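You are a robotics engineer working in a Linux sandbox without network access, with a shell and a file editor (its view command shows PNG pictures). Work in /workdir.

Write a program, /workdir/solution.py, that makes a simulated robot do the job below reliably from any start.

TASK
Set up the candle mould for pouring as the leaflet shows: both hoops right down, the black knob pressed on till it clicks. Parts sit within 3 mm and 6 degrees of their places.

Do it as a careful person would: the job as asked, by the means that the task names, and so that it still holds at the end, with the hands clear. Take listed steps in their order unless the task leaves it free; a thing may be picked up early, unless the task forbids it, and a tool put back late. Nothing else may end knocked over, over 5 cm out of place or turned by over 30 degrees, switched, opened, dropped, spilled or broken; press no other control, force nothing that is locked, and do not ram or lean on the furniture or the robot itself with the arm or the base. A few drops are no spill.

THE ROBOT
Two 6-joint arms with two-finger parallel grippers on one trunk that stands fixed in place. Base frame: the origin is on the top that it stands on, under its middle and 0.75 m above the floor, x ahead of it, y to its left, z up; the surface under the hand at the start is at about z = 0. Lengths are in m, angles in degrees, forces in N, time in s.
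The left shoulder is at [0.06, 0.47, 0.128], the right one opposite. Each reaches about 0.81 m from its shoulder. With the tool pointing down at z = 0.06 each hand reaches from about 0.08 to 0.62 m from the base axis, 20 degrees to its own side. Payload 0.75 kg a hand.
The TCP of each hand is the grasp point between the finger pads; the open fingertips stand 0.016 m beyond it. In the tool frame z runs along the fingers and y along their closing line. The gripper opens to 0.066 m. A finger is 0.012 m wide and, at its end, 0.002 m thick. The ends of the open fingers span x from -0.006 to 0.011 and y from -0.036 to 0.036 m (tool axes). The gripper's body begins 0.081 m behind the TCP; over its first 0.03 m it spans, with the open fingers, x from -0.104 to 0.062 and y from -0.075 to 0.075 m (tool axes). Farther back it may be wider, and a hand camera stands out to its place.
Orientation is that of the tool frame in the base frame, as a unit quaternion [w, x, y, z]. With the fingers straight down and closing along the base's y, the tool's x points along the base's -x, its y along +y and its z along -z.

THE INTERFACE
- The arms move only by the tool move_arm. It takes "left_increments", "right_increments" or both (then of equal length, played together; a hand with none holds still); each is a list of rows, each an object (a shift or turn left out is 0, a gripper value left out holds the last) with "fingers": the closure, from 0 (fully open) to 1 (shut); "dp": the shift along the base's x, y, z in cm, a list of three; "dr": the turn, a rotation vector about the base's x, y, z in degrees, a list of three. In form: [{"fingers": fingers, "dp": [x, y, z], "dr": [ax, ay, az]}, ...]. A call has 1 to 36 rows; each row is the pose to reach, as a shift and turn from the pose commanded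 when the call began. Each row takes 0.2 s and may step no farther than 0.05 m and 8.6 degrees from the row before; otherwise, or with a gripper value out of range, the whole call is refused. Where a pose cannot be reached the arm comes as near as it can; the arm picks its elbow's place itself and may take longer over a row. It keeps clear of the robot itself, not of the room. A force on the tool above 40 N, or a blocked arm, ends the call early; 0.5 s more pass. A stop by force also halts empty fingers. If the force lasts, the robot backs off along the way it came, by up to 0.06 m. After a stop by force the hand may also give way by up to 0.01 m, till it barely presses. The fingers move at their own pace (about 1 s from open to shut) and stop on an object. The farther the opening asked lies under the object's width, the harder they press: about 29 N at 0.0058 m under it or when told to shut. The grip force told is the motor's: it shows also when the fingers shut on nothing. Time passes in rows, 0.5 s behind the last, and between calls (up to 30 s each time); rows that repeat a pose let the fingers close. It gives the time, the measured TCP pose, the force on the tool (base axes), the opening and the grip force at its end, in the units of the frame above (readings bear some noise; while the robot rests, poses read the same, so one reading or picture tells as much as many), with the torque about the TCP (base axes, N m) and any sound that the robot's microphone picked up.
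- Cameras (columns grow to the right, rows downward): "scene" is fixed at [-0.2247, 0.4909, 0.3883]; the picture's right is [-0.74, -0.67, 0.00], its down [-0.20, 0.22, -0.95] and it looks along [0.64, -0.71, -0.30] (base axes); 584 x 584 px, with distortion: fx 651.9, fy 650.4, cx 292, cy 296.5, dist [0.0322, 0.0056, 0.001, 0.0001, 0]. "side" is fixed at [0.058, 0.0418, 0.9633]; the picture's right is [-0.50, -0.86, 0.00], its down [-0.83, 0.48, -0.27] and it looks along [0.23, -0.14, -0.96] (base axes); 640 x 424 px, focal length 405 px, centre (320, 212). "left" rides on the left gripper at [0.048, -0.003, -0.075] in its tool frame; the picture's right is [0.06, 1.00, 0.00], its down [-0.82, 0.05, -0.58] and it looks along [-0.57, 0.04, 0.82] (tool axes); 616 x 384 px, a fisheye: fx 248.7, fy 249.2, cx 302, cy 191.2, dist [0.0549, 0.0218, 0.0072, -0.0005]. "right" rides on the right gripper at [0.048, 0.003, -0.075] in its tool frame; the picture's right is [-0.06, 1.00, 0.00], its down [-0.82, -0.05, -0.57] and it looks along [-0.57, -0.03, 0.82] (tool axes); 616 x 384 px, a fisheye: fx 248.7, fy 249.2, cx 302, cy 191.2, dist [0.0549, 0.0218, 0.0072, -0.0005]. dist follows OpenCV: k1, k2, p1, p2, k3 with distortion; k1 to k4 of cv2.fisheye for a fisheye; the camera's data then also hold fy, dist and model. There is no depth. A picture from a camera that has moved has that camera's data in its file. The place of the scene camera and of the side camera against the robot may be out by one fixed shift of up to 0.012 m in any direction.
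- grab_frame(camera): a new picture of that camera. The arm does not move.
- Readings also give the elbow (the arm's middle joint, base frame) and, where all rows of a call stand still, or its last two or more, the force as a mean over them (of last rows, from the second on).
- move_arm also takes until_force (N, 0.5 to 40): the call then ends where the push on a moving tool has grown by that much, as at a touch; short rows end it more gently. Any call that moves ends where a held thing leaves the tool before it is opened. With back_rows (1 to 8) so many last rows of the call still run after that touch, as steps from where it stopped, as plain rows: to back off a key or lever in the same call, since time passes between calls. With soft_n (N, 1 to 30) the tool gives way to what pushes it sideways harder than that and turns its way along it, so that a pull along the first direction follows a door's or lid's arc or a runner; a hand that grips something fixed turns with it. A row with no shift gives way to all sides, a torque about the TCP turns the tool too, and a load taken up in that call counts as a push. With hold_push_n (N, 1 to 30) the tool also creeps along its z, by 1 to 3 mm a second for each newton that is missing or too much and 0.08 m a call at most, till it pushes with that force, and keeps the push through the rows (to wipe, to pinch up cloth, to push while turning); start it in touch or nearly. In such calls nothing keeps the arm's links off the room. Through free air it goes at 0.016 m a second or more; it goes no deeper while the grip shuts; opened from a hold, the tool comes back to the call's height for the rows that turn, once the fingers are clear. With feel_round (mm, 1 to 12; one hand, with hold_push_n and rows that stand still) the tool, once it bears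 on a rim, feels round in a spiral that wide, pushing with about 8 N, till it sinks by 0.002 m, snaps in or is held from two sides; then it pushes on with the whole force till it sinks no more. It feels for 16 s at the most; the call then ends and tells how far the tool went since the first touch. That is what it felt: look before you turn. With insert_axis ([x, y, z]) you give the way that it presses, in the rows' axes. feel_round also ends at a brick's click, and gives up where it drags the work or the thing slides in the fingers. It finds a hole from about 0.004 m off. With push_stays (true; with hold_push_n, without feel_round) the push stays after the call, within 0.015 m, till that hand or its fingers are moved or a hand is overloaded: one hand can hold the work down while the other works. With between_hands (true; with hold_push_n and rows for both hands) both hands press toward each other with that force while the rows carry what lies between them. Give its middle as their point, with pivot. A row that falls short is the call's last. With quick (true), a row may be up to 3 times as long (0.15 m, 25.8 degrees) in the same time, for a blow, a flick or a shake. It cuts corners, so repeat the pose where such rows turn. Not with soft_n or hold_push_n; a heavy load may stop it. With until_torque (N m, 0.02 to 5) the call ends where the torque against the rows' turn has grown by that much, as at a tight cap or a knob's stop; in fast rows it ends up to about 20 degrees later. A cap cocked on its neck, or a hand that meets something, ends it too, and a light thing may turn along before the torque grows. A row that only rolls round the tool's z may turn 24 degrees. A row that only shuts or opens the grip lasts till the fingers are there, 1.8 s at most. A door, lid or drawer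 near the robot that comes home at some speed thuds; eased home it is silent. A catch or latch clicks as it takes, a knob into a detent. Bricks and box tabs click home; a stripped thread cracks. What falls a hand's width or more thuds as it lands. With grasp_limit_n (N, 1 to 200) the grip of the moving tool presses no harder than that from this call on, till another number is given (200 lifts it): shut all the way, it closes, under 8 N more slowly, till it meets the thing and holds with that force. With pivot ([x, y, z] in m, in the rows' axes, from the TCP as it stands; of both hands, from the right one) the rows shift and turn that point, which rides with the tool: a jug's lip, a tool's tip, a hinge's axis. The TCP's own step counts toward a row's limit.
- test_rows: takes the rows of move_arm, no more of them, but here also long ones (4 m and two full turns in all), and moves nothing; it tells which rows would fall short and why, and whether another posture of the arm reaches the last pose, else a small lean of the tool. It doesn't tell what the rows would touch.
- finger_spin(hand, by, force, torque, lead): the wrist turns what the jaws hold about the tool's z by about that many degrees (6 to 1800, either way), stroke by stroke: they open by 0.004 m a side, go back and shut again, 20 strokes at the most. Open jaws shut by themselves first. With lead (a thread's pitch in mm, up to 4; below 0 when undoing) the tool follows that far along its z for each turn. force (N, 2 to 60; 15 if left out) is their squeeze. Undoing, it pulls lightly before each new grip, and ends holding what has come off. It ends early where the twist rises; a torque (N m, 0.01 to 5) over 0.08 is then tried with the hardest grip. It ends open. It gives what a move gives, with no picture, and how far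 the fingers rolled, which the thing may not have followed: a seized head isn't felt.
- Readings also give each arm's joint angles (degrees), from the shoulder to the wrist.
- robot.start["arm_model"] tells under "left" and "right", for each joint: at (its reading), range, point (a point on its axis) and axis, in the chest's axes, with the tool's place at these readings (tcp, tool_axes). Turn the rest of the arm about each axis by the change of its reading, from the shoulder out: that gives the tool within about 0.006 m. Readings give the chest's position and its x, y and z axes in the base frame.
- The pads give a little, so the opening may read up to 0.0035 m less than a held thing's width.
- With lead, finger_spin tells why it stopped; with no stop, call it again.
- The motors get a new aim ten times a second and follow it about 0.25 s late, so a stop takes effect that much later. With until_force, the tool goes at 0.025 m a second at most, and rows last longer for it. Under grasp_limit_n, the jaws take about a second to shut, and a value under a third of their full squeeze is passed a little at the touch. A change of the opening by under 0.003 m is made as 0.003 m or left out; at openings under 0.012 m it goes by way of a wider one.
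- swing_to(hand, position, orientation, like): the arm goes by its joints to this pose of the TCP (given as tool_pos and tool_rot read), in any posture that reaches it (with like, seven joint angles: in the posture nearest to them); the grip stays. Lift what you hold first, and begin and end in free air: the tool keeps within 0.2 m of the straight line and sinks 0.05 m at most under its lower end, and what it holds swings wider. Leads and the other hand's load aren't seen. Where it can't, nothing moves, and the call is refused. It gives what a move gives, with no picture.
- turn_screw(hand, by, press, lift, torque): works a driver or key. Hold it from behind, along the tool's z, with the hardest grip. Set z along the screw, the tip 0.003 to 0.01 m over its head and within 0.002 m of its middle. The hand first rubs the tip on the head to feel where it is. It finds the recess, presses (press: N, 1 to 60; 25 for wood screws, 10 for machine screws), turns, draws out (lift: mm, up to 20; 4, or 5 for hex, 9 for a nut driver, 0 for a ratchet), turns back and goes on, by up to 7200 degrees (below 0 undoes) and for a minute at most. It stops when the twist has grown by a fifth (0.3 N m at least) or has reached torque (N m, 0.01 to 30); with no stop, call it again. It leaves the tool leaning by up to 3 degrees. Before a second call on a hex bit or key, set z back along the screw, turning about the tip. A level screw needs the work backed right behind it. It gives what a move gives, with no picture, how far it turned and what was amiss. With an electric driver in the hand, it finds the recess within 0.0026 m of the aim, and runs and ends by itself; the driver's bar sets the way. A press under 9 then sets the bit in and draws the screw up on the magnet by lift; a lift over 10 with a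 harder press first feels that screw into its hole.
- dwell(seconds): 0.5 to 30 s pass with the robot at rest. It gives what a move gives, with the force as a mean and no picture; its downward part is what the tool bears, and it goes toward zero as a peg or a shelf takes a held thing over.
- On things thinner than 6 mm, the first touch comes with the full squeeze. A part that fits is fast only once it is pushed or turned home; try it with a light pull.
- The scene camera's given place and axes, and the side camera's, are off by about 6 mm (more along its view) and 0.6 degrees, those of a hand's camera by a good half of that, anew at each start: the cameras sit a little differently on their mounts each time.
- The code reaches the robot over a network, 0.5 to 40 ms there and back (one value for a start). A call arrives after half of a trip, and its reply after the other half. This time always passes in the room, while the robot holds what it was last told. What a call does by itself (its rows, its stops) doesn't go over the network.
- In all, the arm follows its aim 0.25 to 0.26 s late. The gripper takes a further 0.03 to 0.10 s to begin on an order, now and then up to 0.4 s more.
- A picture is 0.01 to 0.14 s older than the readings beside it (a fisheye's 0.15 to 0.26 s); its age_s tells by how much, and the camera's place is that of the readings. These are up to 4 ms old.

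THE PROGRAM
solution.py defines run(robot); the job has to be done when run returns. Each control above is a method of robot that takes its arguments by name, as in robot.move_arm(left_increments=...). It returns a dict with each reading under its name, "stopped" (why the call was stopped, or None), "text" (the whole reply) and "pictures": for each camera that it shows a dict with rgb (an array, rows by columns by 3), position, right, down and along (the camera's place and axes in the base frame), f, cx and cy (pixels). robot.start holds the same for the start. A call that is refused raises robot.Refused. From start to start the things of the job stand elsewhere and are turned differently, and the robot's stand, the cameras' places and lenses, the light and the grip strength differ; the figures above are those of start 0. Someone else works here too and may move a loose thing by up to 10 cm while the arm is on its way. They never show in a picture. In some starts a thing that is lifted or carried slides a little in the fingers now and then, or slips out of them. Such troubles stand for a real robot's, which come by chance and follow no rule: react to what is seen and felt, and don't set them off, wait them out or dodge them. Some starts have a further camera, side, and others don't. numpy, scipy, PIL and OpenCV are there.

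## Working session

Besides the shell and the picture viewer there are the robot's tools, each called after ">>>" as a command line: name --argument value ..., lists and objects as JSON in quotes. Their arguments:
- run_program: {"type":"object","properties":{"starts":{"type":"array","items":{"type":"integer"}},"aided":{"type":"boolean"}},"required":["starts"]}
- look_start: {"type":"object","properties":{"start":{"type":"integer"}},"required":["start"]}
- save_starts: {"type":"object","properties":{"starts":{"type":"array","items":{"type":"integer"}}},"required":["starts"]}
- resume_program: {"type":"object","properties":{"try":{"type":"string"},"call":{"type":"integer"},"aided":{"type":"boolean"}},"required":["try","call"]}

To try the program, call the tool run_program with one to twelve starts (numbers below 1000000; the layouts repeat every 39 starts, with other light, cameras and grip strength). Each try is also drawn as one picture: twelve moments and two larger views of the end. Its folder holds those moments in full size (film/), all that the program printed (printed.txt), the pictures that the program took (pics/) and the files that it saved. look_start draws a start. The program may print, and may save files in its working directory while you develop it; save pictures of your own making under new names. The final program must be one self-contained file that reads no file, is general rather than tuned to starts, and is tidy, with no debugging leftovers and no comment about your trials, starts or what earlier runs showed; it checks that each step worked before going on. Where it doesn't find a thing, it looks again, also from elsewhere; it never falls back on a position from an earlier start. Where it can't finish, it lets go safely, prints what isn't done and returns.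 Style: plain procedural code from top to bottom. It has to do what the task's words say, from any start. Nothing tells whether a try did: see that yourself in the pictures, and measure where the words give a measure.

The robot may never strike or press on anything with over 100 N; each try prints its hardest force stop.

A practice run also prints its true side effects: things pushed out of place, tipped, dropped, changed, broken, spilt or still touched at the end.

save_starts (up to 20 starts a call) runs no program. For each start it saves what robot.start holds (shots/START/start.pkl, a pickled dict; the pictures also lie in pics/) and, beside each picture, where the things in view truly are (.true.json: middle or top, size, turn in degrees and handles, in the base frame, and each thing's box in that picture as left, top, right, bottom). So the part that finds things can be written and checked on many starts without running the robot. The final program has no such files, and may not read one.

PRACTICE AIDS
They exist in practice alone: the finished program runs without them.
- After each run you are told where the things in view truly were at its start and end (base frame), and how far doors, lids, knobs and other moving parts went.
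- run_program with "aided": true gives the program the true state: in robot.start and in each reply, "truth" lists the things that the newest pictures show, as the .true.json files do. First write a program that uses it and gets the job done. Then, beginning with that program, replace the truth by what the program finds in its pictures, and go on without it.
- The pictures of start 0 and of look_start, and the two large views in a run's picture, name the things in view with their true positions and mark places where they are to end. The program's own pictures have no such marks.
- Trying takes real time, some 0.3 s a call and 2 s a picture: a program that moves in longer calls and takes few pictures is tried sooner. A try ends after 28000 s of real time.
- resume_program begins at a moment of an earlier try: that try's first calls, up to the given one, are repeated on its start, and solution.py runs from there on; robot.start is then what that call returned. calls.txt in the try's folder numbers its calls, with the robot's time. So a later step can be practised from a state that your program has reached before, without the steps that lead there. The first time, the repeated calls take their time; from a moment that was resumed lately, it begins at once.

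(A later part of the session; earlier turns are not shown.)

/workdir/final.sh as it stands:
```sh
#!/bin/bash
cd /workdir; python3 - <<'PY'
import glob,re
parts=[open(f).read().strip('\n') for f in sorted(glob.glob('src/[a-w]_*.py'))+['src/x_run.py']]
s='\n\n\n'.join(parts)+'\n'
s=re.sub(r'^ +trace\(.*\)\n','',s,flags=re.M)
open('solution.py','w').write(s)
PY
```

>>> run_program --starts '[224,225,226,227,228,229,230,231,232,233]'

```text
start 224: the program ran to its end; ended at 355 s after 146 calls; force stops 0; side effects: none; picture: runs/038_start224/film.png
truly, at the start (base frame, m): wick pin middle [0.525, -0.093, 0.087], turned 57.0 degrees; mould half middle [0.229, -0.214, 0.059], turned -55.0 degrees; mould half middle [0.344, 0.185, 0.059], turned -48.0 degrees; large hoop middle [0.32, -0.266, 0.017], turned 11.0 degrees; small hoop middle [0.247, -0.348, 0.017], turned -146.0 degrees; pouring collar middle [0.527, 0.013, 0.023], turned 98.0 degrees; centring bar middle [0.447, -0.381, 0.016], turned 155.0 degrees; wick knob middle [0.488, 0.173, 0.02], turned -178.0 degrees; mould base middle [0.365, -0.115, 0.022], turned -90.0 degrees; mould kit board middle [0.385, -0.115, 0.011], turned -90.0 degrees; mould leaflet middle [0.67, -0.115, 0.133], turned -90.0 degrees
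truly, at the end (base frame, m): wick pin middle [0.365, -0.115, 0.093], turned 58.0 degrees; mould half middle [0.365, -0.127, 0.075], turned -90.0 degrees; mould half middle [0.364, -0.104, 0.075], turned 90.0 degrees; large hoop middle [0.32, -0.266, 0.017], turned 11.0 degrees; small hoop middle [0.247, -0.348, 0.017], turned -146.0 degrees; pouring collar middle [0.527, 0.013, 0.023], turned 98.0 degrees; centring bar middle [0.447, -0.381, 0.016], turned 155.0 degrees; wick knob middle [0.488, 0.173, 0.02], turned -178.0 degrees; tea towel middle [0.421, 0.5, 0.003], its own corners [[0.536, 0.667, 0.001], [0.531, 0.665, 0.003], [0.532, 0.659, 0.004], [0.532, 0.654, 0.006]], 26% lying open
[56] first half: dropped by the harness
[95] second half: dropped by the harness
[146] Not done: large hoop, small hoop, collar, bar, knob

start 225: the program ran to its end; ended at 367 s after 144 calls; force stops 0; side effects: none; picture: runs/038_start225/film.png
truly, at the start (base frame, m): wick pin middle [0.362, 0.022, 0.087], turned -10.0 degrees; mould half middle [0.291, 0.063, 0.059], turned -54.0 degrees; mould half middle [0.225, 0.103, 0.059], turned -5.0 degrees; large hoop middle [0.272, -0.294, 0.017], turned 140.0 degrees; small hoop middle [0.277, -0.418, 0.017], turned -111.0 degrees; pouring collar middle [0.503, -0.226, 0.023], turned -124.0 degrees; centring bar middle [0.453, -0.425, 0.016], turned 53.0 degrees; wick knob middle [0.36, 0.133, 0.02], turned 144.0 degrees; tea towel middle [0.421, 0.5, 0.003], its own corners [[0.536, 0.667, 0.001], [0.531, 0.665, 0.003], [0.532, 0.659, 0.004], [0.532, 0.654, 0.006]], 26% lying open; mould base middle [0.365, -0.115, 0.022], turned -90.0 degrees
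truly, at the end (base frame, m): wick pin middle [0.365, -0.115, 0.093], turned -12.0 degrees; mould half middle [0.365, -0.127, 0.075], turned -90.0 degrees; mould half middle [0.364, -0.103, 0.075], turned 90.0 degrees; large hoop middle [0.272, -0.294, 0.017], turned 140.0 degrees; small hoop middle [0.277, -0.418, 0.017], turned -111.0 degrees; pouring collar middle [0.503, -0.226, 0.023], turned -124.0 degrees; centring bar middle [0.453, -0.425, 0.016], turned 53.0 degrees; wick knob middle [0.36, 0.133, 0.02], turned 144.0 degrees; tea towel middle [0.421, 0.5, 0.003], its own corners [[0.536, 0.667, 0.001], [0.531, 0.665, 0.003], [0.532, 0.659, 0.004], [0.532, 0.654, 0.006]], 26% lying open
[57] first half: dropped by the harness
[111] second half: dropped by the harness
[144] Not done: large hoop, small hoop, collar, bar, knob

start 226: the program ran to its end; ended at 268 s after 125 calls; force stops 0; side effects: none; picture: runs/038_start226/film.png
truly, at the start (base frame, m): wick pin middle [0.291, 0.023, 0.087], turned 87.0 degrees; mould half middle [0.189, -0.029, 0.059], turned 111.0 degrees; mould half middle [0.2, -0.131, 0.059], turned -81.0 degrees; large hoop middle [0.181, -0.218, 0.017], turned 76.0 degrees; small hoop middle [0.191, -0.366, 0.017], turned 157.0 degrees; pouring collar middle [0.44, -0.147, 0.023], turned -110.0 degrees; centring bar middle [0.353, -0.443, 0.016], turned 93.0 degrees; wick knob middle [0.319, 0.144, 0.02], turned 29.0 degrees; tea towel middle [0.372, 0.45, 0.003], its own corners [[0.486, 0.617, 0.001], [0.481, 0.615, 0.003], [0.482, 0.608, 0.004], [0.482, 0.604, 0.006]], 26% lying open; mould base middle [0.315, -0.165, 0.022], turned -90.0 degrees; mould kit board middle [0.335, -0.165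, 0.011], turned -90.0 degrees; ball finial middle [0.41, -0.21, 0.672], turned -90.0 degrees; mould leaflet middle [0.62, -0.165, 0.133], turned -90.0 degrees; heart pane middle [0.575, -0.412, 0.705], turned 0.0 degrees; lantern kit board middle [0.525, -0.165, 0.662], turned -90.0 degrees; heart pane middle [0.575, -0.372, 0.705], turned 0.0 degrees
truly, at the end (base frame, m): wick pin middle [0.315, -0.165, 0.093], turned 72.0 degrees; mould half middle [0.316, -0.153, 0.075], turned 90.0 degrees; mould half middle [0.315, -0.176, 0.075], turned -90.0 degrees; large hoop middle [0.181, -0.218, 0.017], turned 76.0 degrees; small hoop middle [0.191, -0.366, 0.017], turned 157.0 degrees; pouring collar middle [0.44, -0.147, 0.023], turned -110.0 degrees; centring bar middle [0.353, -0.443, 0.016], turned 93.0 degrees; wick knob middle [0.319, 0.144, 0.02], turned 29.0 degrees; tea towel middle [0.372, 0.45, 0.003], its own corners [[0.486, 0.617, 0.001], [0.481, 0.615, 0.003], [0.482, 0.608, 0.004], [0.482, 0.604, 0.006]], 26% lying open; mould base middle [0.315, -0.165, 0.022], turned -90.0 degrees; mould kit board middle [0.335, -0.165, 0.011], turned -90.0 degrees
[58] first half: dropped by the harness
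[94] second half: dropped by the harness
[125] Not done: large hoop, small hoop, collar, bar, knob

start 227: the program ran to its end; ended at 562 s after 213 calls; force stops 0; side effects: none; picture: runs/038_start227/film.png
truly, at the start (base frame, m): wick pin middle [0.459, -0.108, 0.02], turned 29.0 degrees; mould half middle [0.235, -0.066, 0.059], turned 27.0 degrees; mould half middle [0.335, 0.204, 0.059], turned -103.0 degrees; large hoop middle [0.234, -0.18, 0.017], turned 104.0 degrees; small hoop middle [0.258, -0.266, 0.017], turned 33.0 degrees; pouring collar middle [0.44, -0.228, 0.023], turned -114.0 degrees; centring bar middle [0.46, -0.373, 0.016], turned -39.0 degrees; wick knob middle [0.484, 0.139, 0.02], turned 156.0 degrees; mould base middle [0.365, -0.115, 0.022], turned -90.0 degrees; mould kit board middle [0.385, -0.115, 0.011], turned -90.0 degrees; mould leaflet middle [0.67, -0.115, 0.133], turned -90.0 degrees; thumb nut middle [0.515, -0.345, 0.667], turned -90.0 degrees; thumb nut middle [0.515, -0.29, 0.667], turned -90.0 degrees; thumb nut middle [0.515, -0.4, 0.667], turned -90.0 degrees; thumb nut middle [0.515, -0.235, 0.667], turned -90.0 degrees; ball finial middle [0.46, -0.16, 0.672], turned -90.0 degrees
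truly, at the end (base frame, m): wick pin middle [0.365, -0.115, 0.093], turned 166.0 degrees; mould half middle [0.364, -0.104, 0.075], turned 90.0 degrees; mould half middle [0.365, -0.127, 0.075], turned -90.0 degrees; large hoop middle [0.234, -0.18, 0.017], turned 104.0 degrees; small hoop middle [0.258, -0.266, 0.017], turned 33.0 degrees; pouring collar middle [0.44, -0.228, 0.023], turned -114.0 degrees; centring bar middle [0.46, -0.373, 0.016], turned -38.0 degrees; wick knob middle [0.484, 0.139, 0.02], turned 156.0 degrees; tea towel middle [0.422, 0.5, 0.003], its own corners [[0.536, 0.667, 0.001], [0.531, 0.665, 0.003], [0.532, 0.658, 0.004], [0.532, 0.654, 0.006]], 26% lying open
[89] first half: dropped by the harness
[143] second half: the right arm was stopped: stopped in row 6 (right hand): the held thing left the tool; 
[163] second half: dropped by the harness
[213] Not done: large hoop, small hoop, collar, bar, knob

start 228: the program ran to its end; ended at 345 s after 139 calls; force stops 0; side effects: none; picture: runs/038_start228/film.png
truly, at the start (base frame, m): wick pin middle [0.483, -0.155, 0.087], turned 139.0 degrees; mould half middle [0.232, 0.012, 0.059], turned -144.0 degrees; mould half middle [0.299, 0.028, 0.059], turned 19.0 degrees; large hoop middle [0.256, -0.248, 0.017], turned -160.0 degrees; small hoop middle [0.247, -0.396, 0.017], turned 161.0 degrees; pouring collar middle [0.514, -0.249, 0.023], turned -84.0 degrees; centring bar middle [0.374, -0.445, 0.016], turned -137.0 degrees; wick knob middle [0.468, 0.122, 0.02], turned -114.0 degrees; tea towel middle [0.422, 0.45, 0.003], its own corners [[0.536, 0.617, 0.001], [0.531, 0.615, 0.003], [0.532, 0.609, 0.004], [0.532, 0.604, 0.006]], 26%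 lying open; mould base middle [0.365, -0.165, 0.022], turned -90.0 degrees; mould kit board middle [0.385, -0.165, 0.011], turned -90.0 degrees; mould leaflet middle [0.67, -0.165, 0.133], turned -90.0 degrees
truly, at the end (base frame, m): wick pin middle [0.365, -0.164, 0.093], turned 139.0 degrees; mould half middle [0.365, -0.176, 0.075], turned -90.0 degrees; mould half middle [0.365, -0.152, 0.075], turned 90.0 degrees; large hoop middle [0.256, -0.248, 0.017], turned -160.0 degrees; small hoop middle [0.247, -0.396, 0.017], turned 161.0 degrees; pouring collar middle [0.514, -0.249, 0.023], turned -84.0 degrees; centring bar middle [0.374, -0.445, 0.016], turned -137.0 degrees; wick knob middle [0.468, 0.122, 0.02], turned -114.0 degrees; tea towel middle [0.422, 0.45, 0.003], its own corners [[0.536, 0.617, 0.001], [0.531, 0.615, 0.003], [0.532, 0.609, 0.004], [0.532, 0.604, 0.006]], 26% lying open; mould base middle [0.365, -0.165, 0.022], turned -90.0 degrees; mould kit board middle [0.385, -0.165, 0.011], turned -90.0 degrees
[56] first half: dropped by the harness
[111] second half: dropped by the harness
[139] Not done: large hoop, small hoop, collar, bar, knob

start 229: the program ran to its end; ended at 348 s after 156 calls; force stops 0; side effects: none; picture: runs/038_start229/film.png
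truly, at the start (base frame, m): wick pin middle [0.473, -0.091, 0.087], turned -162.0 degrees; mould half middle [0.251, -0.075, 0.059], turned 119.0 degrees; mould half middle [0.279, 0.181, 0.059], turned 0.0 degrees; large hoop middle [0.27, -0.239, 0.017], turned -145.0 degrees; small hoop middle [0.276, -0.357, 0.017], turned -169.0 degrees; pouring collar middle [0.491, 0.082, 0.023], turned 172.0 degrees; centring bar middle [0.449, -0.395, 0.016], turned -115.0 degrees; wick knob middle [0.405, 0.149, 0.02], turned 166.0 degrees; tea towel middle [0.421, 0.5, 0.003], its own corners [[0.536, 0.667, 0.001], [0.531, 0.665, 0.003], [0.532, 0.659, 0.004], [0.532, 0.654, 0.006]], 26% lying open; mould base middle [0.365, -0.115, 0.022], turned -90.0 degrees; mould kit board middle [0.385, -0.115, 0.011], turned -90.0 degrees; ball finial middle [0.46, -0.16, 0.672], turned -90.0 degrees
truly, at the end (base frame, m): wick pin middle [0.365, -0.114, 0.093], turned -161.0 degrees; mould half middle [0.366, -0.103, 0.075], turned 90.0 degrees; mould half middle [0.366, -0.126, 0.075], turned -91.0 degrees; large hoop middle [0.27, -0.239, 0.017], turned -145.0 degrees; small hoop middle [0.276, -0.357, 0.017], turned -169.0 degrees; pouring collar middle [0.491, 0.082, 0.023], turned 172.0 degrees; centring bar middle [0.449, -0.395, 0.016], turned -115.0 degrees; wick knob middle [0.405, 0.149, 0.02], turned 166.0 degrees; tea towel middle [0.421, 0.5, 0.003], its own corners [[0.536, 0.667, 0.001], [0.531, 0.665, 0.003], [0.532, 0.659, 0.004], [0.532, 0.654, 0.006]], 26% lying open
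[61] first half: dropped by the harness
[89] first half: the right arm was stopped: stopped in row 6 (right hand): the held thing left the tool; 
[126] second half: dropped by the harness
[156] Not done: large hoop, small hoop, collar, bar, knob

start 230: the program ran to its end; ended at 401 s after 155 calls; force stops 0; side effects: none; picture: runs/038_start230/film.png
truly, at the start (base frame, m): wick pin middle [0.485, -0.016, 0.087], turned 8.0 degrees; mould half middle [0.328, 0.062, 0.059], turned -93.0 degrees; mould half middle [0.256, -0.072, 0.059], turned 92.0 degrees; large hoop middle [0.307, -0.303, 0.017], turned -112.0 degrees; small hoop middle [0.302, -0.424, 0.017], turned -27.0 degrees; pouring collar middle [0.484, -0.106, 0.023], turned 50.0 degrees; centring bar middle [0.467, -0.392, 0.016], turned -125.0 degrees; wick knob middle [0.387, 0.122, 0.02], turned -81.0 degrees; tea towel middle [0.421, 0.5, 0.003], its own corners [[0.536, 0.667, 0.001], [0.531, 0.665, 0.003], [0.532, 0.659, 0.004], [0.532, 0.654, 0.006]], 26% lying open; mould base middle [0.365, -0.115, 0.022], turned -90.0 degrees; mould kit board middle [0.385, -0.115, 0.011], turned -90.0 degrees
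truly, at the end (base frame, m): wick pin middle [0.365, -0.115, 0.093], turned 7.0 degrees; mould half middle [0.365, -0.127, 0.075], turned -90.0 degrees; mould half middle [0.365, -0.104, 0.075], turned 90.0 degrees; large hoop middle [0.307, -0.303, 0.017], turned -112.0 degrees; small hoop middle [0.302, -0.424, 0.017], turned -27.0 degrees; pouring collar middle [0.484, -0.106, 0.023], turned 50.0 degrees; centring bar middle [0.467, -0.392, 0.016], turned -125.0 degrees; wick knob middle [0.387, 0.122, 0.02], turned -81.0 degrees; tea towel middle [0.421, 0.5, 0.003], its own corners [[0.536, 0.667, 0.001], [0.531, 0.665, 0.003], [0.532, 0.659, 0.004], [0.532, 0.654, 0.006]], 26% lying open
[54] first half: dropped by the harness
[111] second half: dropped by the harness
[155] Not done: large hoop, small hoop, collar, bar, knob

start 231: the program ran to its end; ended at 290 s after 127 calls; force stops 0; side effects: none; picture: runs/038_start231/film.png
truly, at the start (base frame, m): wick pin middle [0.379, -0.268, 0.087], turned 180.0 degrees; mould half middle [0.26, 0.089, 0.059], turned 34.0 degrees; mould half middle [0.25, 0.023, 0.059], turned 91.0 degrees; large hoop middle [0.301, -0.218, 0.017], turned 76.0 degrees; small hoop middle [0.304, -0.387, 0.017], turned 85.0 degrees; pouring collar middle [0.497, -0.236, 0.023], turned -62.0 degrees; centring bar middle [0.475, -0.394, 0.016], turned -113.0 degrees; wick knob middle [0.464, 0.172, 0.02], turned -149.0 degrees; tea towel middle [0.422, 0.5, 0.003], its own corners [[0.536, 0.667, 0.001], [0.531, 0.665, 0.003], [0.532, 0.658, 0.004], [0.532, 0.654, 0.006]], 26% lying open; mould base middle [0.365, -0.115, 0.022], turned -90.0 degrees; mould kit board middle [0.385, -0.115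, 0.011], turned -90.0 degrees
truly, at the end (base frame, m): wick pin middle [0.365, -0.115, 0.093], turned -165.0 degrees; mould half middle [0.365, -0.126, 0.075], turned -90.0 degrees; mould half middle [0.364, -0.103, 0.075], turned 90.0 degrees; large hoop middle [0.301, -0.218, 0.017], turned 76.0 degrees; small hoop middle [0.304, -0.387, 0.017], turned 85.0 degrees; pouring collar middle [0.497, -0.236, 0.023], turned -62.0 degrees; centring bar middle [0.475, -0.394, 0.016], turned -113.0 degrees; wick knob middle [0.464, 0.172, 0.02], turned -149.0 degrees; tea towel middle [0.422, 0.5, 0.003], its own corners [[0.536, 0.667, 0.001], [0.531, 0.665, 0.003], [0.532, 0.658, 0.004], [0.532, 0.654, 0.006]], 26% lying open
[59] first half: dropped by the harness
[98] second half: dropped by the harness
[127] Not done: large hoop, small hoop, collar, bar, knob

start 232: the program ran to its end; ended at 409 s after 161 calls; force stops 0; side effects: none; picture: runs/038_start232/film.png
truly, at the start (base frame, m): wick pin middle [0.362, -0.024, 0.087], turned 100.0 degrees; mould half middle [0.229, 0.077, 0.059], turned 121.0 degrees; mould half middle [0.278, 0.149, 0.059], turned 87.0 degrees; large hoop middle [0.248, -0.179, 0.017], turned 83.0 degrees; small hoop middle [0.322, -0.296, 0.017], turned 138.0 degrees; pouring collar middle [0.484, -0.064, 0.023], turned 61.0 degrees; centring bar middle [0.442, -0.36, 0.016], turned 88.0 degrees; wick knob middle [0.358, 0.158, 0.02], turned 14.0 degrees; mould base middle [0.365, -0.115, 0.022], turned -90.0 degrees; mould kit board middle [0.385, -0.115, 0.011], turned -90.0 degrees; mould leaflet middle [0.67, -0.115, 0.133], turned -90.0 degrees
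truly, at the end (base frame, m): wick pin middle [0.365, -0.115, 0.093], turned 86.0 degrees; mould half middle [0.364, -0.104, 0.075], turned 90.0 degrees; mould half middle [0.365, -0.127, 0.075], turned -90.0 degrees; large hoop middle [0.248, -0.179, 0.017], turned 83.0 degrees; small hoop middle [0.322, -0.296, 0.017], turned 138.0 degrees; pouring collar middle [0.484, -0.064, 0.023], turned 61.0 degrees; centring bar middle [0.442, -0.36, 0.016], turned 88.0 degrees; wick knob middle [0.358, 0.158, 0.02], turned 14.0 degrees; tea towel middle [0.421, 0.5, 0.003], its own corners [[0.536, 0.667, 0.001], [0.531, 0.665, 0.003], [0.532, 0.659, 0.004], [0.532, 0.654, 0.006]], 26% lying open
[54] first half: dropped by the harness
[114] second half: dropped by the harness
[161] Not done: large hoop, small hoop, collar, bar, knob

start 233: the program ran to its end; ended at 410 s after 148 calls; force stops 0; side effects: none; picture: runs/038_start233/film.png
truly, at the start (base frame, m): wick pin middle [0.437, 0.104, 0.087], turned 81.0 degrees; mould half middle [0.233, 0.118, 0.059], turned -156.0 degrees; mould half middle [0.233, 0.049, 0.059], turned -140.0 degrees; large hoop middle [0.279, -0.243, 0.017], turned -168.0 degrees; small hoop middle [0.262, -0.326, 0.017], turned 117.0 degrees; pouring collar middle [0.438, -0.265, 0.023], turned -128.0 degrees; centring bar middle [0.384, -0.366, 0.02], turned 50.0 degrees; wick knob middle [0.465, 0.209, 0.02], turned -80.0 degrees; mould base middle [0.365, -0.115, 0.022], turned -90.0 degrees; mould kit board middle [0.385, -0.115, 0.011], turned -90.0 degrees; mould leaflet middle [0.668, -0.125, 0.133], turned -90.0 degrees; lantern kit board middle [0.575, -0.115, 0.662], turned -90.0 degrees
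truly, at the end (base frame, m): wick pin middle [0.365, -0.115, 0.093], turned 170.0 degrees; mould half middle [0.364, -0.103, 0.075], turned 90.0 degrees; mould half middle [0.365, -0.127, 0.075], turned -90.0 degrees; large hoop middle [0.258, -0.23, 0.017], turned -167.0 degrees; small hoop middle [0.262, -0.326, 0.017], turned 117.0 degrees; pouring collar middle [0.438, -0.265, 0.023], turned -128.0 degrees; centring bar middle [0.384, -0.366, 0.02], turned 50.0 degrees; wick knob middle [0.465, 0.209, 0.02], turned -80.0 degrees; tea towel middle [0.421, 0.5, 0.003], its own corners [[0.536, 0.667, 0.001], [0.531, 0.665, 0.003], [0.532, 0.659, 0.004], [0.532, 0.654, 0.006]], 26% lying open
[61] first half: dropped by the harness
[116] second half: dropped by the harness
[148] Not done: large hoop, small hoop, collar, bar, knob
```

```bash
cd /workdir; ./final.sh; cmp solution.py src_032/final_037.py && echo same; python3 dev/unused.py; awk 'length>120' solution.py | head; grep -n "trace(" solution.py | grep -v np.trace; wc solution.py; grep -n "open(\|pickle\|truth\|import " solution.py
```

```text
same
unused globals {'run'}
lattice UNDEFINED {'axes'}
obstacles UNDEFINED {'without'}
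 1945 12316 90259 solution.py
7:import cv2
8:import numpy as np
9:from scipy.linalg import block_diag
10:from scipy.spatial import ConvexHull, cKDTree
11:from scipy.spatial.transform import Rotation
```

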